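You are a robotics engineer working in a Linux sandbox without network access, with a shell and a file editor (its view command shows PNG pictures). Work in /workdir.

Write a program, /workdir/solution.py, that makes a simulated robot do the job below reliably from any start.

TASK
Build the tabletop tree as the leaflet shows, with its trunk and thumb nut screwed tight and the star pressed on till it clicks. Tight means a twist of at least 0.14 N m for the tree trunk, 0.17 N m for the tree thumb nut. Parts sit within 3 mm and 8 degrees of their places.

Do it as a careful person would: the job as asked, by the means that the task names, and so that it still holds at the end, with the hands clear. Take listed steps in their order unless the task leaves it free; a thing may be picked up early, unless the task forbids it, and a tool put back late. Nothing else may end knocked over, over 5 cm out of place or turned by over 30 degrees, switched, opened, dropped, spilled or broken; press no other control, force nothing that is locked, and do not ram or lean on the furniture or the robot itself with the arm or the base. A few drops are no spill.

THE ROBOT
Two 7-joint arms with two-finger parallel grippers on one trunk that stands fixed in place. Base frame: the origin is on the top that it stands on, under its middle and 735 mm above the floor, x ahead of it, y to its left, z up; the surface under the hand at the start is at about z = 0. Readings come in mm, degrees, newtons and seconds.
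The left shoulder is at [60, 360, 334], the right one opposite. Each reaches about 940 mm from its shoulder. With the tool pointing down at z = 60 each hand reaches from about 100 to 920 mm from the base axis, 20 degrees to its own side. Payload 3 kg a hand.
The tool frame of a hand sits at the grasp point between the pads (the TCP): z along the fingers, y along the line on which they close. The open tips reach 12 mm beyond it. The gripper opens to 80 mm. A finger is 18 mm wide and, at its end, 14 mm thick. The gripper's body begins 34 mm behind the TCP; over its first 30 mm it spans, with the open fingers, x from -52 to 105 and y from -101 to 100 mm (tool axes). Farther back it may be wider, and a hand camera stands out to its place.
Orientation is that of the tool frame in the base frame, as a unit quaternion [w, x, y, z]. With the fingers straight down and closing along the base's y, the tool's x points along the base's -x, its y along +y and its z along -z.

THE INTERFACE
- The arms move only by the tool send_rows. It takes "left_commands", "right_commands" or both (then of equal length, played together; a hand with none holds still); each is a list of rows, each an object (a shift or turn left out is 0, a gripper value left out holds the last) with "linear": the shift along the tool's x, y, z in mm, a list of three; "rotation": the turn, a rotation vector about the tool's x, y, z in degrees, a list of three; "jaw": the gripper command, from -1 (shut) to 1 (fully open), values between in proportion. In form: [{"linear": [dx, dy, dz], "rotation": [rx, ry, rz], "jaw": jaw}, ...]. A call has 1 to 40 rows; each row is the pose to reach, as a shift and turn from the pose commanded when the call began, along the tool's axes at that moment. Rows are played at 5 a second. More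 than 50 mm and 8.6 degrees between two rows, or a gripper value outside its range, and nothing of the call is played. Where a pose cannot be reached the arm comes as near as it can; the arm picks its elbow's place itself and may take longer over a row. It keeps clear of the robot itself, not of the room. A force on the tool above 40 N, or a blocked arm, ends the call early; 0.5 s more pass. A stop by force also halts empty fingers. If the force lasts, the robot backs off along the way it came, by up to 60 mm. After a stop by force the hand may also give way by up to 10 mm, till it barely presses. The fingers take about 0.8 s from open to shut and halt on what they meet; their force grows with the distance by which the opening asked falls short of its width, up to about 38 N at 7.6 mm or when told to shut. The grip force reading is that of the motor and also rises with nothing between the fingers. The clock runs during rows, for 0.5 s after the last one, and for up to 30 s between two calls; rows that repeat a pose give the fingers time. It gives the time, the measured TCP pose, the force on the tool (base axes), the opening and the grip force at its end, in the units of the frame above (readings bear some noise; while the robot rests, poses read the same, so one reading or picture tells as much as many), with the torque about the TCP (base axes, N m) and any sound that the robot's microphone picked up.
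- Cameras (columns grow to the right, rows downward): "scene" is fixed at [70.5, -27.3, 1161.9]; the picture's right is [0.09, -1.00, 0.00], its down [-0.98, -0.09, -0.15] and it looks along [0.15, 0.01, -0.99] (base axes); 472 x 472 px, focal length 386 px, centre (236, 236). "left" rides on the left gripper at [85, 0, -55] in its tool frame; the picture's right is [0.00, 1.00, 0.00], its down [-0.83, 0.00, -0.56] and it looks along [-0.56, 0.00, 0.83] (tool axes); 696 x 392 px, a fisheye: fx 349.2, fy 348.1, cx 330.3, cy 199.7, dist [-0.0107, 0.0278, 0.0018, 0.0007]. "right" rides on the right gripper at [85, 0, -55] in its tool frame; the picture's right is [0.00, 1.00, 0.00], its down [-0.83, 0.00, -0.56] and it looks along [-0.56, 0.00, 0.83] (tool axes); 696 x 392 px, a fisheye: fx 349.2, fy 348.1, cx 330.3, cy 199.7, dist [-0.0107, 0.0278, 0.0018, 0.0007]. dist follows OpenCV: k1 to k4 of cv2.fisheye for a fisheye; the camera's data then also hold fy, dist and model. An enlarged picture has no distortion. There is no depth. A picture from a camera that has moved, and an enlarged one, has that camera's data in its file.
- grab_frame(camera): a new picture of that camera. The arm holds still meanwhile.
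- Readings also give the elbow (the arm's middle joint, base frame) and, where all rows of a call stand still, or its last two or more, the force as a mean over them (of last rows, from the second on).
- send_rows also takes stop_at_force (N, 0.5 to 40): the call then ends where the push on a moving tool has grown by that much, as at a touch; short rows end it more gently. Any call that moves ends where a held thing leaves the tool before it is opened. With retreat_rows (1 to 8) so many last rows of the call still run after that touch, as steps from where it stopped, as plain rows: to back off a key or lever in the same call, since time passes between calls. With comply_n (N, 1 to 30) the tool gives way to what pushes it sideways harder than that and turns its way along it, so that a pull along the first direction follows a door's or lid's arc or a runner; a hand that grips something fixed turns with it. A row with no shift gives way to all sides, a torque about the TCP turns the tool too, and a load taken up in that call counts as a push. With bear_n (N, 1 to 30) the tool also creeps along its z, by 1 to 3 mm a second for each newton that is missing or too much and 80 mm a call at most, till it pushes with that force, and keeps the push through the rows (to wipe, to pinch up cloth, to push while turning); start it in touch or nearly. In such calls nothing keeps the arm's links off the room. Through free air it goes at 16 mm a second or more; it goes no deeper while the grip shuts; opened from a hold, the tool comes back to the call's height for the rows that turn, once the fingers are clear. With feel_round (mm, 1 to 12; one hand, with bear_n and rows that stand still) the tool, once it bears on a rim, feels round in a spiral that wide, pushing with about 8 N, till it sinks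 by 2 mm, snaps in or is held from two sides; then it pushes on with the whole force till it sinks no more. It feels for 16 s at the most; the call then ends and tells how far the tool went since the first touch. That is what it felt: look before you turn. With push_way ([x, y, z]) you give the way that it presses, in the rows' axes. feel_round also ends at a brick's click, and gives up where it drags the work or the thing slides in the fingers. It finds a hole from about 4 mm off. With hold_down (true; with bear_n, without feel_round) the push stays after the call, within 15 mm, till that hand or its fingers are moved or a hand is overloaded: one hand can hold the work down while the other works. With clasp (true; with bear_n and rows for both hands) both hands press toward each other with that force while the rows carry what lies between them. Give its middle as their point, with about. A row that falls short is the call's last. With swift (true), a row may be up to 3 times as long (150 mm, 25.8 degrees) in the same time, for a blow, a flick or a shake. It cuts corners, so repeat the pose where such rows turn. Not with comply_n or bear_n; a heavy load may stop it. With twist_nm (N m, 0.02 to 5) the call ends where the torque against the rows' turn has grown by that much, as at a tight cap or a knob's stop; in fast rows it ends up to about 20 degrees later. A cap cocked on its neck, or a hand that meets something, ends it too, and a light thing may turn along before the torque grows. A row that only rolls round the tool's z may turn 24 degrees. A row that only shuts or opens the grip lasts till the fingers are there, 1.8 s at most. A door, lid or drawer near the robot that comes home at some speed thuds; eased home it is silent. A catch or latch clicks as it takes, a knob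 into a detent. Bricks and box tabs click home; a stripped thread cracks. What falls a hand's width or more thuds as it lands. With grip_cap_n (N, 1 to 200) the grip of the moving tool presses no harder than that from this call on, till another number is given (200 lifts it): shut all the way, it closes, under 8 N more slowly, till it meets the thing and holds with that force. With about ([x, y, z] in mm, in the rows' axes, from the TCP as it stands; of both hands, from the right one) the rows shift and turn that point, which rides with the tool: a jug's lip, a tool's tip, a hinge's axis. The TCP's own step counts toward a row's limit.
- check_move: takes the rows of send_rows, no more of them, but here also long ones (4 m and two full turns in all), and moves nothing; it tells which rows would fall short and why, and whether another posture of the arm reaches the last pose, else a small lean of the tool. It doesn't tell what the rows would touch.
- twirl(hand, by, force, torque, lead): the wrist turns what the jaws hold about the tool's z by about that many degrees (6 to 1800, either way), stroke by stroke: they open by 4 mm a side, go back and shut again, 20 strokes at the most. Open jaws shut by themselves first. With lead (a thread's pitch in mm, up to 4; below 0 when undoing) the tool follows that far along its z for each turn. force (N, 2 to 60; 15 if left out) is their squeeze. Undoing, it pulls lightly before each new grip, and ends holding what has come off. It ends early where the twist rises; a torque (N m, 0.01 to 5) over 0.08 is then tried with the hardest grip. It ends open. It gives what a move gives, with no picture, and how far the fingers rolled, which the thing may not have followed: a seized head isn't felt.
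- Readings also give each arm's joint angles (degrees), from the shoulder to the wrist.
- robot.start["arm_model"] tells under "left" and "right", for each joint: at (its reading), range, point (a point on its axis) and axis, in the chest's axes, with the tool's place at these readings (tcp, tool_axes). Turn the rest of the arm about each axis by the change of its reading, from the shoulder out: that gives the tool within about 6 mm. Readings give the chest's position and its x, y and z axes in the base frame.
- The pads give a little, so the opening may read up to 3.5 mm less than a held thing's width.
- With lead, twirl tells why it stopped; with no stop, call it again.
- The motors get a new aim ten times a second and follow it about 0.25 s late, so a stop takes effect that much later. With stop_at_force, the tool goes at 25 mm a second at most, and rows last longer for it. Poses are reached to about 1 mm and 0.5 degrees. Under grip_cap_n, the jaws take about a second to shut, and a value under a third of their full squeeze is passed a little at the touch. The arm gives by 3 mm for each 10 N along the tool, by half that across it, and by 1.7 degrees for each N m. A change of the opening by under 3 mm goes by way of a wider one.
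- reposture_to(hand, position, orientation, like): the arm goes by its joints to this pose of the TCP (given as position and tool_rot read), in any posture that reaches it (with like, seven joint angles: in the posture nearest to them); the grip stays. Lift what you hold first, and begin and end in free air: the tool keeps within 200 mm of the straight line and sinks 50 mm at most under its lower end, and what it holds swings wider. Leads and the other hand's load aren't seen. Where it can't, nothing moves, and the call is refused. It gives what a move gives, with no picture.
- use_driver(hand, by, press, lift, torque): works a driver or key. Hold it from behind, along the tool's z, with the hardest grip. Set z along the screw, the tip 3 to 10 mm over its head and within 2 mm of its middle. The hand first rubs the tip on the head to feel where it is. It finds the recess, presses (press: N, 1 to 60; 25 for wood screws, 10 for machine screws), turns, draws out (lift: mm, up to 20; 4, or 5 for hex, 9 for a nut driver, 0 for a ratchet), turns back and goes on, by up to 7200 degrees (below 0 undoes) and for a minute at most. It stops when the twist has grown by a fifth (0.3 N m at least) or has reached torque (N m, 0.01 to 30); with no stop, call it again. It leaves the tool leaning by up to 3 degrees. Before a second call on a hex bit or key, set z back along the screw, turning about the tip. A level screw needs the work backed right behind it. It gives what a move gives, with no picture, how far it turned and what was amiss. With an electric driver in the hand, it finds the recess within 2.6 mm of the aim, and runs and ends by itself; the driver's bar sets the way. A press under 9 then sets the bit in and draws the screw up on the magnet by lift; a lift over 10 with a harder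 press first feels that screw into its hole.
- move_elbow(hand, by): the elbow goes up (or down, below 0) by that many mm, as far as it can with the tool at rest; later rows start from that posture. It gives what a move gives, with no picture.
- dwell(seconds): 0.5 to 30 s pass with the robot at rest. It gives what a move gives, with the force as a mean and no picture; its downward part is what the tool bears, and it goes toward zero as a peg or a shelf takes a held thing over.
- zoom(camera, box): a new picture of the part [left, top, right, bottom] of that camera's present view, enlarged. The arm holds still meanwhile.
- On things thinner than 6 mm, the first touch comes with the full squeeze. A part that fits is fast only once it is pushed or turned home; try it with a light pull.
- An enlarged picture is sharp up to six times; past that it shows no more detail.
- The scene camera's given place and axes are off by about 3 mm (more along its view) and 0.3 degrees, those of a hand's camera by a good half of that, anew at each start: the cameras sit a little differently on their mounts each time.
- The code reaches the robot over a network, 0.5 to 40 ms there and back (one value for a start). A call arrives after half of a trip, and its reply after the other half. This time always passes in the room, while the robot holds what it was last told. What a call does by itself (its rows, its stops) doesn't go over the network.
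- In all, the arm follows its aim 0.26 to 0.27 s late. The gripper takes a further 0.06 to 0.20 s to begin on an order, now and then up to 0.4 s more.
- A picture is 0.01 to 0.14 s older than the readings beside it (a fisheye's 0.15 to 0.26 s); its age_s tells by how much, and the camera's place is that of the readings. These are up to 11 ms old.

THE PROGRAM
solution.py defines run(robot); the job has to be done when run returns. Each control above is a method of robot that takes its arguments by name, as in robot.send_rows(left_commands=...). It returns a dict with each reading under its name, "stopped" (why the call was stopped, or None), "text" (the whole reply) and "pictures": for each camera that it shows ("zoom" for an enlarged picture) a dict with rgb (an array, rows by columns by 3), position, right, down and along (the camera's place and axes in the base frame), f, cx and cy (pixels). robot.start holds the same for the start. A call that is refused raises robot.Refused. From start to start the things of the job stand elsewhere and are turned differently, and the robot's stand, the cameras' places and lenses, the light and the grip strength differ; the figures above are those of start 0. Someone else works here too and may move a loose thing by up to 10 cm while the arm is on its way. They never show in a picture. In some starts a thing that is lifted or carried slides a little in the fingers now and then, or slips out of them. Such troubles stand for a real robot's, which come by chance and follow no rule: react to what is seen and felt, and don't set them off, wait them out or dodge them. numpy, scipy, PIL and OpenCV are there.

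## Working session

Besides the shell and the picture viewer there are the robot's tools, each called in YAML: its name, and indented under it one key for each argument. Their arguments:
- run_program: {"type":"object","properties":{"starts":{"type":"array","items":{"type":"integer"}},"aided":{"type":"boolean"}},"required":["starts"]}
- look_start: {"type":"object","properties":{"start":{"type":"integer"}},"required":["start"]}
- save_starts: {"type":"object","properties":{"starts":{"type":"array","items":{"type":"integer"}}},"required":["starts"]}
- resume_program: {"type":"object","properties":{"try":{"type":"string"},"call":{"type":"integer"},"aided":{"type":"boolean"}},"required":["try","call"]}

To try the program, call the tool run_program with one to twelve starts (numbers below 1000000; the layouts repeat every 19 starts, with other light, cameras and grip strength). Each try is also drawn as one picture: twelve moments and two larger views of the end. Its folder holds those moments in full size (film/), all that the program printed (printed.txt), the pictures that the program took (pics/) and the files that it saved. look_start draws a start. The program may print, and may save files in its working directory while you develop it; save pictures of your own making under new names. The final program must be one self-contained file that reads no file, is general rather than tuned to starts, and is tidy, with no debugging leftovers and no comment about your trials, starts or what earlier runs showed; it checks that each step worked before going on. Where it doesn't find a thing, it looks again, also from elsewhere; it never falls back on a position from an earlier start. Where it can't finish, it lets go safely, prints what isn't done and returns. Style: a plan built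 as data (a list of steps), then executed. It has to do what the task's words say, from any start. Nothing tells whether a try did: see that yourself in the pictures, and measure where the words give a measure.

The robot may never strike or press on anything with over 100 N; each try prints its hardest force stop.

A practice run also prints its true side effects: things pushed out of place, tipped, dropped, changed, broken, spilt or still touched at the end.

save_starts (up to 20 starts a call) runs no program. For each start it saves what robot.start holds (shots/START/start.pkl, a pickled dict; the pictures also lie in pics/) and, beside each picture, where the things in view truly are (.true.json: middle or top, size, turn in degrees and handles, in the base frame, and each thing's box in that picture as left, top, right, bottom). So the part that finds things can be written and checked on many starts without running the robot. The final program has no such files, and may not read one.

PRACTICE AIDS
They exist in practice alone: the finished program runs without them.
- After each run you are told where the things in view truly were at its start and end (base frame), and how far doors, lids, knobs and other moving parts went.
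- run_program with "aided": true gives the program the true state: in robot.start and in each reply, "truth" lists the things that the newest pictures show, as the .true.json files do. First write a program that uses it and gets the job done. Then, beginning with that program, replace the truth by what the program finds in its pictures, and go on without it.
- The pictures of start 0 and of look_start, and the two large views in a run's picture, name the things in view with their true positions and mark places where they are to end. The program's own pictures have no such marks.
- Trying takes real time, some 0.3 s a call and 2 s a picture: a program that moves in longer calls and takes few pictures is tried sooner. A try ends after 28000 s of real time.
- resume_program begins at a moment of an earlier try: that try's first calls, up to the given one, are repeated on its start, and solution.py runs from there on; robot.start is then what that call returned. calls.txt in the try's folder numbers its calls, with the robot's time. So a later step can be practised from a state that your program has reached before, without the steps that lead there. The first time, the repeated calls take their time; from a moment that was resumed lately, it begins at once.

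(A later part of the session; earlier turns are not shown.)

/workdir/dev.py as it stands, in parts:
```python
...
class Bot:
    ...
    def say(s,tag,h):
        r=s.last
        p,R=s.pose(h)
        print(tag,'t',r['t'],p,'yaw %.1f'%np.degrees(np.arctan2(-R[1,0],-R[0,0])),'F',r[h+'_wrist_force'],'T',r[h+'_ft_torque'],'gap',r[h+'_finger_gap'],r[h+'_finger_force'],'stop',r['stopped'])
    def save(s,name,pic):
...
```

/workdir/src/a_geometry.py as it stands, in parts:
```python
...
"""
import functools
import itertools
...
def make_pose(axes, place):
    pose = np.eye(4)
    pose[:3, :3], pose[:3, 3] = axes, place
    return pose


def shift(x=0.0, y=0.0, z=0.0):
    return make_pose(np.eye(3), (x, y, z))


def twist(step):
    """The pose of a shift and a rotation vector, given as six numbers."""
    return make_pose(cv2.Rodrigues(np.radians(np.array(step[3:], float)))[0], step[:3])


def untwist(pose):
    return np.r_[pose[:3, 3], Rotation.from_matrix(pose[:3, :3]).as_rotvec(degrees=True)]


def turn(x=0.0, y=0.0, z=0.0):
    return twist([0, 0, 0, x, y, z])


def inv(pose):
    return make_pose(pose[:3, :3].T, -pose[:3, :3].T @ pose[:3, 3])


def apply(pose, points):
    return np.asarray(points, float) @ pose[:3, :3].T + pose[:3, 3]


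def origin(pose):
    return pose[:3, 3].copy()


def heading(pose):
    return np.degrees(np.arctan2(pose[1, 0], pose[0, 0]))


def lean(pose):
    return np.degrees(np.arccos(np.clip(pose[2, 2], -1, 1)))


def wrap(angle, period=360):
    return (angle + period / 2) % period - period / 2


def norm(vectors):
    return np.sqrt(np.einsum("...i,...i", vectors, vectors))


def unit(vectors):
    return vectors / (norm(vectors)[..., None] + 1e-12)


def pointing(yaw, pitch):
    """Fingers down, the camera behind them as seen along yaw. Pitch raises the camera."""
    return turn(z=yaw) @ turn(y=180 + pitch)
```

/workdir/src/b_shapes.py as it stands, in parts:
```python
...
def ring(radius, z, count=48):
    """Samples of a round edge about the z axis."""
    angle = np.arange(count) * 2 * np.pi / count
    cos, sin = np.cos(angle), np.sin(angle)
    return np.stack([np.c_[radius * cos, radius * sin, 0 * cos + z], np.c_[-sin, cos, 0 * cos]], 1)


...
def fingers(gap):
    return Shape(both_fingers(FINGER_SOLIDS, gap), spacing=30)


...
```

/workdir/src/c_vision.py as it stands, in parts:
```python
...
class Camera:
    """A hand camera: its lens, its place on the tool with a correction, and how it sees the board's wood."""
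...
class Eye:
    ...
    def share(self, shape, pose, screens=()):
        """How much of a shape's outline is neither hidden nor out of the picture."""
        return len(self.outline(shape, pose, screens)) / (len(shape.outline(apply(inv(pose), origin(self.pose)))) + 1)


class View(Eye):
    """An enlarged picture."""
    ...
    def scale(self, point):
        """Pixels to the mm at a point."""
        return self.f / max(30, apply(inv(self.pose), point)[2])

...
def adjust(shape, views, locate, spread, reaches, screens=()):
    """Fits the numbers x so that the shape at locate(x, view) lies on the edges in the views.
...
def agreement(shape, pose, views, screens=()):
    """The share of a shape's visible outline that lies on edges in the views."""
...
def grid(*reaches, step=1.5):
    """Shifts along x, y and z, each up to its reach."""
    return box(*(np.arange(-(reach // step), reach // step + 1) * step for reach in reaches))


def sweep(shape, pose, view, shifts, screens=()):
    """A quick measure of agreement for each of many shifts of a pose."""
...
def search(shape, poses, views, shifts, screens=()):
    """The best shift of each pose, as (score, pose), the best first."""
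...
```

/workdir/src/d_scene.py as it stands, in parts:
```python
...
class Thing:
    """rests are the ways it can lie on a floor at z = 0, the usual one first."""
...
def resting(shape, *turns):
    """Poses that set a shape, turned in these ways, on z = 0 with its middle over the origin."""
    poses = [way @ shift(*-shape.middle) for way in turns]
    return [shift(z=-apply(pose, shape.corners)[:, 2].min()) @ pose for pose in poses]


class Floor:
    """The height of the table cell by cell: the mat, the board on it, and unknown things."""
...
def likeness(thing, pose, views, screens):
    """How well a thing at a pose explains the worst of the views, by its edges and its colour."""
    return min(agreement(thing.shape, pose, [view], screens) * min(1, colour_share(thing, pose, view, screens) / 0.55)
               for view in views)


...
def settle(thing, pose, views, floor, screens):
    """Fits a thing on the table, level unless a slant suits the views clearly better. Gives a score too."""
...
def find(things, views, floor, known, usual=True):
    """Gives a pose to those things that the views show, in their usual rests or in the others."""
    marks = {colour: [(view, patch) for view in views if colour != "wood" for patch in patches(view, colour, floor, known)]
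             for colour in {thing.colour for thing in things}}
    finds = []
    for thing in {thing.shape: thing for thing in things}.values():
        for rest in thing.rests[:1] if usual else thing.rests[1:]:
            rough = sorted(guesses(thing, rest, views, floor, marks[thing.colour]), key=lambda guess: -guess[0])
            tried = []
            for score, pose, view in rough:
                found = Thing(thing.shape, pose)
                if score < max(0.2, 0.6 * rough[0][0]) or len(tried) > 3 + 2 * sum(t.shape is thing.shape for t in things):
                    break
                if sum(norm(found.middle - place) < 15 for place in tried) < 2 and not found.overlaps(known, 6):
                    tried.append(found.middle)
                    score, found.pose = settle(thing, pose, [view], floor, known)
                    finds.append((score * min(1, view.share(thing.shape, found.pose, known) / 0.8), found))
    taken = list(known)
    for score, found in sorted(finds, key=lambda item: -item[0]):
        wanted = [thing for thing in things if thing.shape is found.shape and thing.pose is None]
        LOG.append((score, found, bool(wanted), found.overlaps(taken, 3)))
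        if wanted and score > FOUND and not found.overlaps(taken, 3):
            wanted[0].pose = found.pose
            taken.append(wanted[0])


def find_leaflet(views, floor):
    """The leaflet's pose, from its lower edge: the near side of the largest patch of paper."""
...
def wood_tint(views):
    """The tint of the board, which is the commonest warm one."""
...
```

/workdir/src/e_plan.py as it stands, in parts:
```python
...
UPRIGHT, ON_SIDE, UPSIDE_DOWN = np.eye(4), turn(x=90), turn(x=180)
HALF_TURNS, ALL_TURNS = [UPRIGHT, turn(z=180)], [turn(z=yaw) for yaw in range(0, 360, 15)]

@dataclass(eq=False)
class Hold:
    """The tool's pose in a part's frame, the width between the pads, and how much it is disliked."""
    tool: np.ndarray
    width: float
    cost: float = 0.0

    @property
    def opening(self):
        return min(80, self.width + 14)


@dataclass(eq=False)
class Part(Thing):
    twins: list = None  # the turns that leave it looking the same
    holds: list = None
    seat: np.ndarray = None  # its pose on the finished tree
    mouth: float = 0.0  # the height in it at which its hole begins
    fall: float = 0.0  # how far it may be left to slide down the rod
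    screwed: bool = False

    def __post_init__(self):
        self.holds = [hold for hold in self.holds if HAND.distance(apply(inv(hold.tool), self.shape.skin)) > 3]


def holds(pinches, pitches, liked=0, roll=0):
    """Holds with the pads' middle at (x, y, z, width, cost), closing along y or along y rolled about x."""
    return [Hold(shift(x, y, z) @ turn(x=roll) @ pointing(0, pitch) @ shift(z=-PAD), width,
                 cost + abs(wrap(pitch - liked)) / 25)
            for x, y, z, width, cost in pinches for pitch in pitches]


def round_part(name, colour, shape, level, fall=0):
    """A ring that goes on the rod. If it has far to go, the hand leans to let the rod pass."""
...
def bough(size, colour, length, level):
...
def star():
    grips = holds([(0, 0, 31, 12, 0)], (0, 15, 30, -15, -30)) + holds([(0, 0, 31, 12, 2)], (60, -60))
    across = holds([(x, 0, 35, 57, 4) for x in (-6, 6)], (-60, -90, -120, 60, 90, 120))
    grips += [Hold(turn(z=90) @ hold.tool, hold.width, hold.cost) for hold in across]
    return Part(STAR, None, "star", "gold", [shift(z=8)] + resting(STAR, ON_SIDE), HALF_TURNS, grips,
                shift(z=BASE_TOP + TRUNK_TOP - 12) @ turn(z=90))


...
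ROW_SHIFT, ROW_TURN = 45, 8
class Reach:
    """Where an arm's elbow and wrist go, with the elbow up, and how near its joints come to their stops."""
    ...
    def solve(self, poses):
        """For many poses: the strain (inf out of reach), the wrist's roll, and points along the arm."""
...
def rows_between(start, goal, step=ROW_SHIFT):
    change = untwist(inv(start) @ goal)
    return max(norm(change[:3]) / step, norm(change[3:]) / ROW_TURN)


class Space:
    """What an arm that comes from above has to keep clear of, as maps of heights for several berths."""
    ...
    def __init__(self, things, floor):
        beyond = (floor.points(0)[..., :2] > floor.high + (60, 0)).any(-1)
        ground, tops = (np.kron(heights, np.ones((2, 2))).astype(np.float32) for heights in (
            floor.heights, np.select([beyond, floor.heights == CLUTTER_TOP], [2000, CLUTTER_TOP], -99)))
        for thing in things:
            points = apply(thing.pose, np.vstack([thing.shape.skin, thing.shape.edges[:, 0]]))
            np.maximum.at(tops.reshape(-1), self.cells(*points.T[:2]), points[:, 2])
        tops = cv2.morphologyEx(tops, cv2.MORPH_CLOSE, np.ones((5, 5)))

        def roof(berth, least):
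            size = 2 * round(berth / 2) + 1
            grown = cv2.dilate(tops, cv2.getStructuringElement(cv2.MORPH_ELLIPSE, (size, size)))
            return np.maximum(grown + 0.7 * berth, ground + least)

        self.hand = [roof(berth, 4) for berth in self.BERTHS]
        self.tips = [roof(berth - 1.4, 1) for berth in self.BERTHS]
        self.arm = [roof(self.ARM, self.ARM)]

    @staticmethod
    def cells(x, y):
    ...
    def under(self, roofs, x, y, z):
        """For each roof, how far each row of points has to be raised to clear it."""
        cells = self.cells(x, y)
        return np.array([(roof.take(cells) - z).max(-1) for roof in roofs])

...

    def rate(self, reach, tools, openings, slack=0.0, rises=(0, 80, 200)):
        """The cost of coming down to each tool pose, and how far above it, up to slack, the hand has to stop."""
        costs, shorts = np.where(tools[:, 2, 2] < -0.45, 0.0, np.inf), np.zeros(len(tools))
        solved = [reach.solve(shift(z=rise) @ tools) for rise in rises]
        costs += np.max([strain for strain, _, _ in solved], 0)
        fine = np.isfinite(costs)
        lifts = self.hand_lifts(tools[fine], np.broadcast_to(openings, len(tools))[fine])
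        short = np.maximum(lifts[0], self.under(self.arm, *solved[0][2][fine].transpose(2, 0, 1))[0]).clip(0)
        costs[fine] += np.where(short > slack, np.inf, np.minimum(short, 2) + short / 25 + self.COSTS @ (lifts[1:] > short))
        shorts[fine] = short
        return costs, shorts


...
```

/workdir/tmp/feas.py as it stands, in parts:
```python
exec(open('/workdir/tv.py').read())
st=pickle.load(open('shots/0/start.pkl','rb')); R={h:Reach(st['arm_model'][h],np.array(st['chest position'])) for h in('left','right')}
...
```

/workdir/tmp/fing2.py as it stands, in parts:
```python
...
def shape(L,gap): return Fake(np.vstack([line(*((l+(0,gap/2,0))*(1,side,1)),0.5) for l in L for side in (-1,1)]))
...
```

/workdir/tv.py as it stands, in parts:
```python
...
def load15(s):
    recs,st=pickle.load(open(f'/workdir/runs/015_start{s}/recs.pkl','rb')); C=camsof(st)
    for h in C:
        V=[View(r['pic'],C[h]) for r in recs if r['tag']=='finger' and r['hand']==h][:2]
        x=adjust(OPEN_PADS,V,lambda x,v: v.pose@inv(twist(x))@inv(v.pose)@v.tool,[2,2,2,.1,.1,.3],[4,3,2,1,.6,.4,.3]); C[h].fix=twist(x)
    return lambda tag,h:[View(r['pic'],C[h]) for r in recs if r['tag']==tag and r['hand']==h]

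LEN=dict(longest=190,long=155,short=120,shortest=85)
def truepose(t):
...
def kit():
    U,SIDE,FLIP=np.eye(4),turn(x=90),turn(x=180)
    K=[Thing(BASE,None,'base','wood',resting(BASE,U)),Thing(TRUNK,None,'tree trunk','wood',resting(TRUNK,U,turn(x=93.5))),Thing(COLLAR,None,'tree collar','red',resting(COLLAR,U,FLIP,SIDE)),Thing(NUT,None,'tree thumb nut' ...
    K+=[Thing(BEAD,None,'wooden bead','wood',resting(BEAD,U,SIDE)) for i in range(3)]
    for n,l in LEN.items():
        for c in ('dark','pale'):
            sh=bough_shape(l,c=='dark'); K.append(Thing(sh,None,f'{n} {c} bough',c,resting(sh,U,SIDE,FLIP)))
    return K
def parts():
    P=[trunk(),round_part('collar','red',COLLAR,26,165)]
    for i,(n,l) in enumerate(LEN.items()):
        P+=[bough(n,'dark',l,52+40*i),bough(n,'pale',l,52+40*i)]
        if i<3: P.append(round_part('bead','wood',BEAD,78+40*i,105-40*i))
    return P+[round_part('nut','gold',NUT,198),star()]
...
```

```bash
cd /workdir; python3 - <<'E'
s=open('src/e_plan.py').read()
s=s.replace('''        self.arm = [roof(self.ARM, self.ARM)]
''','''        self.arm = [roof(self.ARM, self.ARM)]
        self.air = [np.maximum(self.hand[-1] + 10, CLUTTER_TOP)]
''')
s=s.replace('''    def rate(self, reach,''','''    def headroom(self, arm, tools):
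        """How far each tool pose has to be raised for the arm to move sideways freely."""
        riders = [(HAND, UPRIGHT), *((FINGER, side @ shift(y=y)) for side in HALF_TURNS for y in (5, 20, 40))]
        riders += [(thing.shape, thing.pose) for thing in arm.riders(UPRIGHT)[1:]]
        lifts = [self.lifts(self.air, tools @ pose, shape) for shape, pose in riders]
        return np.max(lifts + [self.under(self.arm, *arm.reach.solve(tools)[2].transpose(2, 0, 1))], 0)[0].clip(0)

    def rate(self, reach,''')
s=s.replace('''    screwed: bool = False

''','''    screwed: bool = False
    placed: bool = False

''')
open('src/e_plan.py','w').write(s)
E
cat > src/f_arm.py <<'E'
# ---------------------------------------------------------------- an arm


class Trouble(Exception):
    """Something went wrong that another attempt may mend."""


def up(height, pose):
    return shift(z=height) @ pose


def straight(start, goal, step=ROW_SHIFT):
    """Poses a row apart on the straight way to the goal."""
    change, count = untwist(inv(start) @ goal), max(1, int(np.ceil(rows_between(start, goal, step) - 0.01)))
    return [start @ twist(change * (i + 1) / count) for i in range(count)]


class Arm:
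    """One arm with its hand, its camera, and the part that it holds."""

    def __init__(self, robot, side):
        self.robot, self.side, self.reading = robot, side, robot.start
        self.reach = Reach(robot.start["arm_model"][side], robot.start["chest position"])
        self.camera = Camera(robot.start["pictures"][side], self.pose)
        self.part = self.hold = None

    def read(self, name):
        return np.array(self.reading[f"{self.side}_{name}"], float)

    @property
    def pose(self):
        return make_pose(Rotation.from_quat(np.roll(self.read("tool_rot"), -1)).as_matrix(), self.read("position"))

    def riders(self, tool):
        """The fingers, and the part in them if there is one, at a pose of the tool."""
        riders = [Thing(fingers(round(float(self.read("finger_gap")))), tool)]
        return riders + [Thing(self.part.shape, tool @ inv(self.hold.tool))] if self.part else riders

    def call(self, control, **options):
        """Uses a control of the robot and tells why it was stopped, if it was."""
        try:
            self.reading = getattr(self.robot, control)(**options)
        except self.robot.Refused as refusal:
            raise Trouble(f"{control} was refused: {refusal}")
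        if self.part and self.read("finger_gap") < max(self.hold.width - 6, self.hold.width / 3):
            name, self.part = self.part.name, None
            raise Trouble(f"the {name} has left the fingers")
        return self.reading["stopped"]

    def rows(self, poses, opening=None):
        jaw = {} if opening is None else {"jaw": float(np.clip(opening / 40 - 1, -1, 1))}
        steps = (untwist(inv(self.pose) @ pose).tolist() for pose in poses)
        return {f"{self.side}_commands": [{"linear": step[:3], "rotation": step[3:], **jaw} for step in steps]}

    def play(self, poses, opening=None, step=ROW_SHIFT, **options):
        """Moves through poses on straight lines, and tells whether something stopped it."""
        poses = [pose for ends in zip([self.pose, *poses], poses) for pose in straight(*ends, step)]
        while True:
            far = [i for i, pose in enumerate(poses) if norm(untwist(inv(self.pose) @ pose)[3:]) > 150]
            count = min(40, len(poses), *far)
            if self.call("send_rows", **self.rows(poses[:count], opening), **options):
                return True
            if rows_between(self.pose, poses[count - 1], 12) > 1:
                raise Trouble(f"the {self.side} hand fell short")
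            if count == len(poses):
                return False
            poses = straight(self.pose, poses[count], step) + poses[count + 1:]

    def move(self, *poses, opening=None):
        """Moves through free air and comes to rest."""
        if self.play([*poses, poses[-1]], opening):
            raise Trouble(f"the {self.side} arm was stopped: {self.reading['stopped']}")

    def aim(self, pose, tolerance=0.35):
        """Comes to a pose as exactly as the arm can."""
        for _ in range(4):
            miss = untwist(inv(self.pose) @ pose)
            if norm(miss[:3]) < tolerance and norm(miss[3:]) < 0.6 * tolerance:
                return
            self.move(pose)

    def feel(self, goal, force, step):
        """Moves in short rows till the goal or a touch, and tells whether there was one."""
        return self.play([goal], step=step, stop_at_force=force)

    def travel(self, goal, space=None, opening=None):
        """Goes up, over what stands in the way, and down to the goal."""
        route = self.reach.route(self.pose, self.read("joint angles")[6] * self.reach.side, goal)
        lifts = space.headroom(self, route) if space else np.zeros(len(route))
        route[:, 2, 3] = np.maximum(route[:, 2, 3], (route[:, 2, 3] + lifts)[lifts > 1].max(initial=0))
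        ascent = [route[0]] * 2 * bool(route[0, 2, 3] > self.pose[2, 3] + 1)
        descent = [route[-1], goal] * bool(route[-1, 2, 3] > goal[2, 3] + 1)
        self.move(*ascent, *route[1:], *descent, opening=opening)
        sag = self.reach.solve(goal[None])[2][0, -1, 2] - self.read("elbow")[2]
        if sag > 50:
            self.call("move_elbow", hand=self.side, by=float(sag))

    def jaws(self, opening):
        self.call("send_rows", **self.rows([self.pose], opening))

    def grip(self, width):
        """Shuts the fingers on something that is expected to be so wide."""
        self.jaws(0)
        if not max(width - 4.5, width / 2) < self.read("finger_gap") < width + 2:
            raise Trouble(f"the fingers shut to {self.read('finger_gap')} mm, not on {width:.0f} mm")

    def let_go(self, margin=10):
        self.part = None
        self.jaws(self.read("finger_gap") + margin)

    def zoom(self, box):
        view = View(self.robot.zoom(camera=self.side, box=[int(v) for v in box])["pictures"]["zoom"], self.camera)
        view.screens = self.riders(view.tool)
        return view

    def look(self, thing, margin):
        """An enlarged picture of a thing and the margin around it."""
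        points = apply(thing.pose, thing.shape.corners)[:, None] + grid(1, 1, 0, step=1) * margin
        pixels = self.camera.pixels(apply(inv(Eye(self.camera, self.pose, ()).pose), points.reshape(-1, 3)))
        low, high = pixels.min(0).clip(0, self.camera.size), pixels.max(0).clip(0, self.camera.size)
        half = np.clip((high - low).max() / 2, 50, self.camera.size.min() / 2)
        middle = ((low + high) / 2).clip(half, self.camera.size - half)
        return self.zoom([*(middle - half), *(middle + half)])

    def calibrate(self):
        """Finds how the camera really sits on the hand, from the open fingers. Tells whether it could."""
        self.camera.fix = np.eye(4)
        views = [self.zoom(box) for box in ((110, 262, 240, 392), (430, 262, 560, 392))]
        for view in views:
            view.screens = []
        eye, tool = views[0].pose, views[0].tool
        rough = search(OPEN_PADS, [tool], views, grid(8, 8, 6, step=0.8) @ eye[:3, :3].T)[0][1]
        start = inv(eye) @ tool @ inv(rough) @ eye
        step = adjust(OPEN_PADS, views, lambda x, view: eye @ inv(start @ twist(x)) @ inv(eye) @ tool,
                      (2, 2, 2, 0.1, 0.1, 0.3), (2, 1.5, 1, 0.6, 0.4, 0.3))
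        self.camera.fix = start @ twist(step)
        return agreement(OPEN_PADS, tool, views) > 0.45


E
cat > tmp/t.py <<'E'
exec(open('/workdir/tv.py').read().replace('[a-e]','[a-f]'))
for s in (0,19,38):
    recs,st=pickle.load(open(f'/workdir/runs/015_start{s}/recs.pkl','rb'))
    for h in ('left','right'):
        R=[r for r in recs if r['tag']=='finger' and r['hand']==h]
        for k in range(0,len(R),2):
            class Rb:
                start=st; it=iter(R[k:k+2])
                def zoom(s,**k): return dict(pictures=dict(zoom=next(s.it)['pic']))
            a=Arm(Rb(),h); t=time.time(); ok=a.calibrate()
            V=[View(r['pic'],a.camera) for r in R[k:k+2]]
            print(s,h,ok,untwist(a.camera.fix),'%.2f'%agreement(OPEN_PADS,V[0].tool,V),'%.1fs'%(time.time()-t))
E
python3 tmp/t.py
```

```text
0 left True [0.1  0.49 2.64 0.03 0.02 0.19] 0.87 0.6s
0 left False [-0.5  -5.26  6.86  0.    0.02  0.22] 0.43 0.2s
0 right True [-0.47  1.91 -0.4   0.05 -0.01 -0.15] 0.94 0.4s
0 right True [ 1.92 -5.19  2.85  0.    0.01  0.2 ] 0.51 0.2s
19 left True [ 0.59  0.46 -1.75 -0.03 -0.   -0.15] 0.86 0.5s
19 left False [ 8.13  2.42 -4.03  0.    0.   -0.04] 0.27 0.2s
19 right True [ 0.11  0.28 -5.94  0.01  0.01 -0.08] 0.95 0.3s
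19 right False [ 0.13 -6.52 -2.92  0.   -0.01  0.03] 0.39 0.1s
38 left True [ 0.46  2.1   3.6   0.   -0.01  0.07] 0.88 0.4s
38 left False [ 6.04  2.19 -3.85  0.    0.    0.05] 0.23 0.1s
38 right True [ 1.65  1.26 -4.18 -0.01  0.02  0.08] 0.94 0.3s
38 right False [ 3.99 -6.96 -3.2   0.   -0.    0.03] 0.32 0.1s
```

```bash
cd /workdir; python3 - <<'E'
s=open('src/f_arm.py').read()
s=s.replace("views) > 0.45","views) > 0.65")
open('src/f_arm.py','w').write(s)
s=open('src/e_plan.py').read()
s=s[:s.index('@dataclass\nclass Way')]+'''@dataclass
class Way:
    """An arm and its hold on a part, the part's pose among its twins, and how far above that the hand stops."""
    cost: float
    arm: object
    hold: Hold
    pose: np.ndarray = None
    short: float = 0.0
    before: object = None

    @property
    def tool(self):
        return shift(z=self.short) @ self.pose @ self.hold.tool


def ways(before, space, pose, twins, slack=2.5):
    """Goes on from earlier ways, each with its arm and hold, to a pose of the part. The cheapest comes first."""
    poses, found = pose @ np.array(twins), []
    for arm in dict.fromkeys(way.arm for way in before):
        own = [way for way in before if way.arm is arm]
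        tools = (poses @ np.array([way.hold.tool for way in own])[:, None]).reshape(-1, 4, 4)
        openings = np.repeat([way.hold.opening for way in own], len(poses))
        costs, shorts = (v.reshape(len(own), -1) for v in space.rate(arm.reach, tools, openings, slack))
        found += [Way(way.cost + costs[i, best], arm, way.hold, poses[best], shorts[i, best], way)
                  for i, (way, best) in enumerate(zip(own, costs.argmin(1)))]
    return sorted((way for way in found if np.isfinite(way.cost)), key=lambda way: way.cost)


def least(found):
    return found[0].cost if found else np.inf


'''
open('src/e_plan.py','w').write(s)
E
cat > src/g_world.py <<'E'
# ---------------------------------------------------------------- what is known of the table

# Where the left camera is, and its heading, in each survey. The right one mirrors it.
SURVEYS = [[(490, 230, 0), (250, 230, 0)], [(430, 40, -25), (330, 330, -60), (560, 200, -100)],
           [(380, 120, 70), (420, -60, -110), (300, 200, 40)]]
HALVES = [(70, 0, 335, 280), (325, 0, 590, 280)]
RAISED = grid(1, 1, 0, step=1)


class World:
    """The arms, and the poses of all things as last seen. A pose that is not known is None."""

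    def __init__(self, robot, parts):
        self.arms, self.parts = [Arm(robot, "left"), Arm(robot, "right")], parts
        self.base = Thing(BASE, None, "base", "wood", resting(BASE, UPRIGHT))
        self.fixtures = [Thing(COLUMN, shift(*arm.reach.shoulder[:2])) for arm in self.arms]
        self.floor = None

    def things(self, without=None):
        return [thing for thing in [*self.fixtures, self.base, *self.parts] if thing.pose is not None and thing is not without]

    def space(self, without=None):
        return self.floor and Space(self.things(without), self.floor)

    def park(self, *arms):
        for arm in arms:
            rest = shift(330, 400 * arm.reach.side, 700) @ pointing(0, 0)
            if norm(origin(arm.pose) - origin(rest)) > 30:
                arm.travel(rest, self.space())

    def clear_for(self, arm):
        self.park(*(other for other in self.arms if other is not arm))

    def survey(self, spots):
        """Pictures of the whole table. The first ones also serve to calibrate the cameras."""
        views = []
        for arm in self.arms:
            self.clear_for(arm)
            own, ready = [], self.floor is not None
            for x, y, yaw in spots:
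                tool = pointing(yaw * arm.reach.side, 24)
                arm.travel(shift(x, y * arm.reach.side, 520) @ shift(*-apply(tool, origin(arm.camera.mount))) @ tool,
                           self.space(), 80)
                ready = ready or arm.calibrate()
                own += [arm.zoom(box) for box in HALVES]
            if self.floor is None:
                arm.camera.wood = wood_tint(own[arm.side == "right"::2])
            views += own
        return views

    def look_for(self, *wanted):
        """Surveys the table, from further places if need be, till the wanted things are found."""
        for spots in SURVEYS:
            views = self.survey(spots)
            if self.floor is None:
                self.floor = Floor(views)
                self.fixtures.append(Thing(LEAFLET, find_leaflet(views, self.floor)))
            loose = [part for part in self.parts if not part.placed]
            if self.parts[0].placed:
                self.find_tree(views)
                self.find_on_rod(loose[0], views)
            else:
                loose.append(self.base)
            for thing in loose:
                self.confirm(thing, views)
            for usual in (True, False):
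                find([thing for thing in loose if thing.pose is None], views, self.floor, self.things(), usual)
            if all(thing.pose is not None for thing in wanted):
                return

    def confirm(self, thing, views):
        """Forgets a thing's pose if the views show that it is not there."""
        if thing.pose is not None and not self.on_rod(thing):
            others = self.things(thing)
            plain = [view for view in views if view.share(thing.shape, thing.pose, others) > 0.75]
            plain = sorted(plain, key=lambda view: -view.scale(thing.middle))[:2]
            scores = (settle(thing, thing.pose, [view], self.floor, others)[0] for view in plain)
            if plain and not any(score > FOUND for score in scores):
                thing.pose = None

    def on_rod(self, thing):
        return self.parts[0].placed and thing.pose is not None and norm((thing.middle - self.base.middle)[:2]) < 14

    def move_tree(self, change):
        for thing in [thing for thing in self.parts if self.on_rod(thing)] + [self.base]:
            thing.pose = change @ thing.pose

    def find_tree(self, views):
        """Follows the tree if it has been moved."""
        shifts, trunk = grid(120, 120, 0), self.parts[0]
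        near = sorted(views, key=lambda view: -view.share(TRUNK, trunk.pose) * view.scale(trunk.middle))[:3]
        scores = sum(sweep(thing.shape, thing.pose, view, shifts) for thing in (trunk, self.base) for view in near)
        self.move_tree(shift(*shifts[scores.argmax()]))
        boughs = [part for part in self.parts if part.placed and part.colour == "dark"]
        if boughs:
            turns = [self.about_rod(yaw) for yaw in range(-90, 90, 2)]
            best = search(boughs[0].shape, turns @ boughs[0].pose, near, grid(1.5, 1.5, 0))[0][1]
            yaw = heading(best @ inv(boughs[0].pose))
            self.move_tree(self.about_rod(yaw * (abs(yaw) > 7)))

    def about_rod(self, yaw):
        return self.base.pose @ turn(z=yaw) @ inv(self.base.pose)

    def seat(self, part):
        return self.base.pose @ part.seat

    def find_on_rod(self, part, views, span=200):
        """Looks for a part on the rod, at its seat or up to span above it, and tells whether it is there."""
        seat, others = self.seat(part), self.things(part)
        views = sorted(views, key=lambda view: -view.share(part.shape, seat, others))[:2]
        yaws = range(-90, 90, 3) if len(part.twins) == 2 else [0]
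        play = 12 if part.shape is COLLAR else 1.5
        shifts = grid(play, play, span / 2) + (0, 0, span / 2 - 2)
        shifts = shifts[shifts[:, 2] < BASE_TOP + TRUNK_TOP - part.seat[2, 3]]
        rough = search(part.shape, [seat @ turn(z=yaw) for yaw in yaws], views, shifts, others)[0][1]
        fits = [fit(part.shape, start, views, (2, 2, 3, 2, 2, 3), 2.5, others) for start in (seat, rough)]
        score, pose = max(((likeness(part, pose, views, others), pose) for pose in fits), key=lambda item: item[0])
        if score > FOUND:
            part.pose = pose
        return score > FOUND

    def stereo(self, arm, thing, tool, margin, without=None):
        """Two pictures of a thing, from places to either side of a pose of the tool."""
        space, others = self.space(), self.things(without or thing)
        across = unit(tool[:3, 1] * (1, 1, 0))
        along, views = np.cross(across, (0, 0, 1)), []
        for side in sorted((-1, 1), key=lambda side: side * across @ (origin(tool) - origin(arm.pose))):
            offsets = [side * a * across + b * along for a in (20, 40, 60, 85) for b in (0, -35, 35, -70, 70)]
            tools = np.array([shift(*offset) @ tool for offset in offsets])
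            tools[:, 2, 3] += space.headroom(arm, tools)
            shares = [Eye(arm.camera, pose, arm.riders(pose)).share(thing.shape, thing.pose, others) for pose in tools]
            detours = norm(tools[:, :3, 3] - origin(tool) - side * 45 * across)
            best = np.argmax(np.array(shares) - detours / 500 - np.minimum(arm.reach.solve(tools)[0] / 20, 5))
            arm.travel(tools[best], space)
            views.append(arm.look(thing, margin))
        return views

    def sight(self, arm, part, tool):
        """Finds a loose part anew from close by."""
        views, others = self.stereo(arm, part, tool, 12), self.things(part)
        centre = shift(*part.middle)
        turned = [centre @ turn(z=yaw) @ inv(centre) @ part.pose for yaw in (0, -3, 3, -6, 6)]
        rough = search(part.shape, turned, views, grid(10, 10, 6), others)[0][1]
        score, pose = settle(part, rough, views, self.floor, others)
        part.pose = pose if score > FOUND else None
        if part.pose is None:
            raise Trouble(f"the {part.name} is not where it was")

    def sight_tip(self, arm, tool):
        """Finds the tip that the held part goes on, and with it the tree."""
        trunk = self.parts[0]
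        tip = Thing(ROD_TIP if trunk.placed else STUD, self.seat(trunk))
        views = self.stereo(arm, tip, tool, 14, trunk)
        others = self.things(trunk)
        rough = search(tip.shape, [tip.pose], views, grid(12, 12, 3, step=0.8), others)[0][1]
        pose = fit(tip.shape, rough, views, (2, 2, 2, 0.01, 0.01, 0.01), 1.5, others)
        if min(agreement(tip.shape, pose, [view], others) for view in views) < 0.4:
            raise Trouble("the tree is not where it was")
        self.move_tree(shift(*origin(pose) - origin(tip.pose)))

    def sight_held(self, arm):
        """Finds how the part sits in the fingers now."""
        held = arm.riders(arm.pose)[1]
        view = arm.look(held, 8)
        view.screens = view.screens[:1]
        pads, pose = view.tool @ shift(z=PAD), view.tool @ inv(arm.hold.tool)
        spread = (2, 0.3, 1, 0.3, 1.5, 0.3)
        tipped = [pads @ turn(y=pitch) @ inv(pads) @ pose for pitch in range(-20, 21, 2)]
        slid = search(held.shape, tipped, [view], grid(9, 0, 9, step=1) @ pads[:3, :3].T)[0][1]
        fits = [fit(held.shape, start, [view], spread, 2, frame=pads) for start in (pose, slid)]
        scores = [agreement(held.shape, pose, [view]) - doubt for pose, doubt in zip(fits, (0, 0.05))]
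        if max(scores) > 0.4:
            arm.hold = Hold(inv(fits[np.argmax(scores)]) @ view.tool, arm.hold.width)


E
cat > src/h_job.py <<'E'
# ---------------------------------------------------------------- the job

ATTEMPTS = 6
PECKS = [(0, 0), *ring(1.8, 0, 6)[:, 0, :2], *ring(3.5, 0, 12)[:, 0, :2]]
FOOT_HOLD = holds([(-5.5, 0, 21, 28, 0)], [-49])[0]


class Job(World):
    """The steps of the work. Each raises Trouble if its check fails."""

    def __init__(self, robot, parts):
        super().__init__(robot, parts)
        self.grudges = collections.Counter()

    def all_holds(self, part):
        return [Way(hold.cost + self.grudges[arm, hold], arm, hold) for arm in self.arms for hold in part.holds]

    def seatings(self, part, space, before):
        """The ways to bring a part to its seat. What is screwed on is held straight from above."""
        before = [way for way in before if not part.screwed or lean(UPSIDE_DOWN @ way.hold.tool) < 7]
        return ways(before, space, self.seat(part), part.twins, max(part.fall, 1))

    def space_at(self, part):
        """The space as it will be when it is a part's turn."""
        earlier = [other for other in self.parts[:self.parts.index(part)] if not other.placed]
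        things = [thing for thing in self.things(part) if thing not in earlier]
        return Space(things + [Thing(other.shape, self.seat(other)) for other in earlier], self.floor)

    def free_spots(self, part, space):
        """Poses in which a part would rest on the table well clear of all else, the handiest first."""
        places = grid(280, 520, 0, step=35) + (440, 0, 0)
        places[:, 2] = self.floor.at(places)
        places = places[(places[:, 2] < CLUTTER_TOP) & (norm((places - origin(self.base.pose))[:, :2]) > 190)]
        rest = resting(part.shape, UPRIGHT)[0]
        poses = np.array([shift(*place) @ turn(z=yaw) @ rest
                          for place in places for yaw in ((0, 45, 90, 135) if len(part.twins) == 2 else [0])])
        floors = self.floor.at(np.array([apply(pose, part.shape.corners * (1.15, 1.8, 1)) for pose in poses]))
        poses = poses[(np.ptp(floors, axis=1) == 0) & (space.lifts(space.hand[-1:], poses, part.shape)[0] < 5)]
        room = norm(poses[:, None, :3, 3] - [thing.middle for thing in self.things(part)]).min(1).clip(0, 140)
        return poses[np.argsort(norm(poses[:, :3, 3] - (400, 0, 0)) / 6 - room)]

    def detour(self, part, takes, space, then):
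        """The best way to set a part down elsewhere, with what it costs in all. then gives the ways on from a spot."""
        best, tried = (np.inf, None), []
        for spot in self.free_spots(part, space):
            if all(rows_between(spot, other, 9) > 5 for other in tried) and len(tried) < (30 if best[1] is None else 12):
                tried.append(spot)
                puts = ways(takes, space, spot, part.twins)
                if least(puts) < best[0]:
                    best = min(best, (least(puts) + then(spot), puts[0]), key=lambda item: item[0])
        return best

    def improve(self, part):
        """Gives the best way to take a part to the tree in its turn, and a way to move it first if that is better."""
        now, later = self.space(part), self.space_at(part)
        seatings = self.seatings(part, later, self.all_holds(part))
        direct = ways(seatings, later, part.pose, part.twins)
        if least(direct) > least(seatings) + 4.5:
            takes = ways(self.all_holds(part), now, part.pose, part.twins)[:12]
            cost, put = self.detour(part, takes, now, lambda spot: least(ways(seatings, later, spot, part.twins)))
            if cost + 1 < least(direct):
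                return None, put
        return (direct or [None])[0], None

    def make_room(self, current):
        """Moves parts out of the way that the growing tree would make hard to take."""
        for part in self.parts[self.parts.index(current) + 1:]:
            if part.pose is not None and norm((part.middle - self.base.middle)[:2]) < 220:
                now, later = (least(ways(self.all_holds(part), space, part.pose, part.twins))
                              for space in (self.space(part), self.space_at(part)))
                if later > now + 2:
                    self.relocate(part, self.improve(part)[1])

    def relocate(self, part, put):
        if put:
            self.take(part, put.before)
            self.set_down(put)

    def fetch(self, part):
        """Takes a part in a hold in which it can go on the tree, by way of another spot if need be."""
        for _ in range(3):
            take, put = self.improve(part)
            if take:
                return self.take(part, take)
            self.relocate(part, put)
        raise Trouble("no way to take it")

    def take(self, part, way):
        arm, twin = way.arm, inv(part.pose) @ way.pose
        self.clear_for(arm)
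        self.grudges[arm, way.hold] += 1.5
        if not self.on_rod(part):
            arm.jaws(80)
            self.sight(arm, part, way.tool)
        again = ways([way], self.space(part), part.pose, [twin])
        if not again:
            raise Trouble("no room for the hand")
        tool = again[0].tool
        arm.travel(up(45, tool), self.space(), way.hold.opening)
        if arm.feel(up(18, tool), 4, 4) or arm.feel(tool, 3, 2):
            if arm.pose[2, 3] > tool[2, 3] + 3:
                arm.move(up(45, arm.pose))
                part.pose = None
                raise Trouble("the hand met something")
            arm.move(up(1, arm.pose))
        pose, part.pose = again[0].pose, None
        arm.grip(way.hold.width)
        x, _, z = origin(inv(pose @ way.hold.tool) @ arm.pose)
        arm.part, arm.hold = part, Hold(way.hold.tool @ shift(x, 0, z), way.hold.width)
        arm.play([up(20, arm.pose)], step=8)
        self.grudges[arm, way.hold] -= 1.5
        return arm

    def set_down(self, way):
        arm, part = way.arm, way.arm.part
        tool = way.pose @ arm.hold.tool
        arm.travel(up(40, tool), self.space())
        arm.feel(up(6, tool), 4, 4) or arm.feel(up(-8, tool), 2.5, 1)
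        arm.let_go(14)
        part.pose = arm.pose @ inv(arm.hold.tool)
        arm.move(up(45, arm.pose))

    def put_away(self, arm):
        """Sets down what a hand holds, at any free spot."""
        space = self.space()
        for spot in self.free_spots(arm.part, space):
            puts = ways([Way(0, arm, arm.hold)], space, spot, arm.part.twins, 6)
            if least(puts) < 6:
                return self.set_down(puts[0])
        arm.part = None

    def enter(self, arm, part):
        """Sets the held part's hole over the tip. Gives the way on down to its seat."""
        def seating():
            found = self.seatings(part, self.space(), [Way(0, arm, arm.hold)])
            if not found:
                raise Trouble("it sits badly in the fingers")
            return found[0]

        self.sight_tip(arm, seating().tool)
        self.sight_held(arm)
        way = seating()
        rim = BASE_TOP + (STUD_TOP if part.shape is TRUNK else TRUNK_TOP) - part.seat[2, 3] - part.mouth
        seat = way.pose
        arm.travel(up(rim + 9, seat @ way.hold.tool), self.space())
        for peck in PECKS:
            way.pose = shift(*peck) @ seat
            level = up(rim, way.pose @ way.hold.tool)
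            arm.aim(up(3, level))
            arm.feel(up(-4.5, level), 3, 0.8)
            if arm.pose[2, 3] < level[2, 3] - 2.8:
                return way
            arm.move(up(3, level))
        raise Trouble("the hole was not found")

    def inspect(self, arm, part, tolerance=5):
        """Checks that a part that has been let go on the tree sits in its place."""
        part.pose = self.seat(part)
        views = self.stereo(arm, part, arm.pose, 25)
        part.pose = None
        if not self.find_on_rod(part, views, 36):
            raise Trouble("it is not on the tree")
        miss = inv(self.seat(part)) @ part.pose
        if norm(origin(miss)) > 2.6 or len(part.twins) == 2 and abs(wrap(heading(miss), 180)) > tolerance:
            raise Trouble("it does not sit in its place")
        part.pose, part.placed = self.seat(part), True

    def thread(self, part):
        """Slides a part down the rod."""
        arm = self.fetch(part)
        way = self.enter(arm, part)
        with contextlib.suppress(Trouble):
            tool, near = way.tool, 17 if part.mouth else 4
            heights = np.arange(near, arm.pose[2, 3] - tool[2, 3] - 5, 45)[::-1]
            if not any(arm.feel(up(height, tool), 6, 5) for height in heights):
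                arm.feel(tool if way.short > 1 else up(-2, tool), 3, 1.2)
        arm.let_go()
        self.inspect(arm, part)

    def start_thread(self, part):
        """Sets a part on its thread and spins it down till it turns harder."""
        arm = self.fetch(part)
        way = self.enter(arm, part)
        arm.feel(up(-8, arm.pose), 2.5, 0.8)
        arm.let_go(8)
        axis = origin(way.pose)
        arm.aim(shift(*axis[:2], arm.pose[2, 3]) @ pointing(heading(arm.pose @ inv(pointing(0, 0))), 0))
        for _ in range(10):
            if arm.call("twirl", hand=arm.side, by=1800, force=20, lead=1):
                break
        part.pose = self.seat(part)
        return arm

    def twist(self, arm):
        """The torque with which the hand tightens, about the rod."""
        torques = []
        for _ in range(2):
            arm.call("dwell", seconds=0.5)
            lever = (origin(arm.pose) - origin(self.base.pose)) / 1000
            torques.append(arm.read("ft_torque")[2] + np.cross(lever, arm.read("wrist_force"))[2])
        return np.mean(torques)

    def tighten(self, arm, width, torque, stroke):
        """Grips and turns about the rod, pressing so that the base stays put. Tells whether the torque is reached."""
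        arm.grip(width)
        arm.play([up(-2.5, arm.pose)], step=1)
        tight = False
        for _ in range(stroke // 3):
            arm.play([self.about_rod(-3) @ arm.pose])
            tight = self.twist(arm) > torque and self.twist(arm) > torque
            if tight:
                break
        arm.let_go(14)
        return tight

    def screw_trunk(self, part, torque):
        """Spins the trunk on by its rod, then tightens it by its foot, which gives the fingers more purchase."""
        if part.pose is None or norm((part.middle - self.base.middle)[:2]) > 10:
            self.start_thread(part)
        space = self.space()
        for _ in range(5):
            strokes = [Way(self.grudges[arm, yaw], arm, Hold(turn(z=yaw) @ FOOT_HOLD.tool, FOOT_HOLD.width), short=yaw)
                       for arm in self.arms for yaw in range(0, 360, 10)]
            for yaw in (-30, -15, 0):
                strokes = ways(strokes, space, part.pose, [turn(z=yaw)], 1.5)
            if not strokes:
                raise Trouble("no room to grip the foot")
            arm, tool = strokes[0].arm, strokes[0].tool
            self.clear_for(arm)
            aside = shift(*-25 * unit(tool[:3, 2] * (1, 1, 0)))
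            arm.travel(up(60, aside @ tool), space, 50)
            if arm.feel(aside @ tool, 4, 4) or arm.feel(tool, 3, 2):
                raise Trouble("the hand met something")
            arm.aim(tool, 0.6)
            tight = self.tighten(arm, FOOT_HOLD.width, torque, 30)
            arm.move(shift(*-25 * unit(arm.pose[:3, 2] * (1, 1, 0))) @ up(3, arm.pose))
            if tight:
                part.placed = True
                return
        raise Trouble("it does not get tight")

    def screw_nut(self, part, torque):
        arm = self.start_thread(part)
        for _ in range(4):
            start = arm.pose
            if self.tighten(arm, 24.4, torque, 45):
                return self.inspect(arm, part)
            arm.move(start)
        raise Trouble("it does not get tight")

    def press_star(self, part):
        arm = self.fetch(part)
        way = self.enter(arm, part)
        for _ in range(12):
            arm.play([up(-1.5, arm.pose)], step=0.5)
            if "click" in arm.reading["text"] or arm.read("wrist_force")[2] > 30:
                break
        arm.let_go()
        self.inspect(arm, part)

    def carry_out(self, action, part, *details):
        """Tries a step till it is done, looking at the table anew after any trouble."""
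        for attempt in range(ATTEMPTS):
            try:
                for arm in self.arms:
                    if arm.part:
                        self.put_away(arm)
                if self.floor is None:
                    self.look_for(self.base, *self.parts)
                elif attempt or part.pose is None:
                    self.look_for(self.base, part)
                if part.pose is None or self.base.pose is None:
                    raise Trouble("not found")
                self.make_room(part)
                action(self, part, *details)
                return True
            except Trouble as trouble:
                print(f"{part.name}: {trouble}")
        return False

    def withdraw(self):
        for arm in self.arms:
            with contextlib.suppress(Trouble):
                if arm.part:
                    self.put_away(arm)
            with contextlib.suppress(Trouble):
                self.park(arm)


def make_plan():
    """The leaflet's steps, each an action, a part and the action's details."""
    plan = [(Job.screw_trunk, trunk(), 0.21), (Job.thread, round_part("collar", "red", COLLAR, BASE_TOP, fall=165))]
    for tier, (size, length) in enumerate([("longest", 190), ("long", 155), ("short", 120), ("shortest", 85)]):
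        level = BASE_TOP + FOOT_TOP + 40 * tier
        if tier:
            plan.append((Job.thread, round_part("bead", "wood", BEAD, level - 14, fall=110)))
        plan += [(Job.thread, bough(size, colour, length, level)) for colour in ("dark", "pale")]
    return plan + [(Job.screw_nut, round_part("thumb nut", "gold", NUT, level + 26), 0.25), (Job.press_star, star())]


def run(robot):
    plan = make_plan()
    job = Job(robot, [part for _, part, *_ in plan])
    for step in plan:
        if not job.carry_out(*step):
            break
    job.withdraw()
    undone = [part.name for part in job.parts if not part.placed]
    print("Not done: " + ", ".join(undone) if undone else "The tree is built.")
E
sed -i 's/^import functools/import collections\nimport contextlib\nimport functools/; /^import itertools/d' src/a_geometry.py
sed -i '/^RAISED/d' src/g_world.py
cat src/[a-z]_*.py > tmp/sol.py; python3 -m pyflakes tmp/sol.py 2>&1 | head; python3 -c "
exec(open('tmp/sol.py').read()); print(len(make_plan()))"
```

```text
python3.13: No module named pyflakes
15
```

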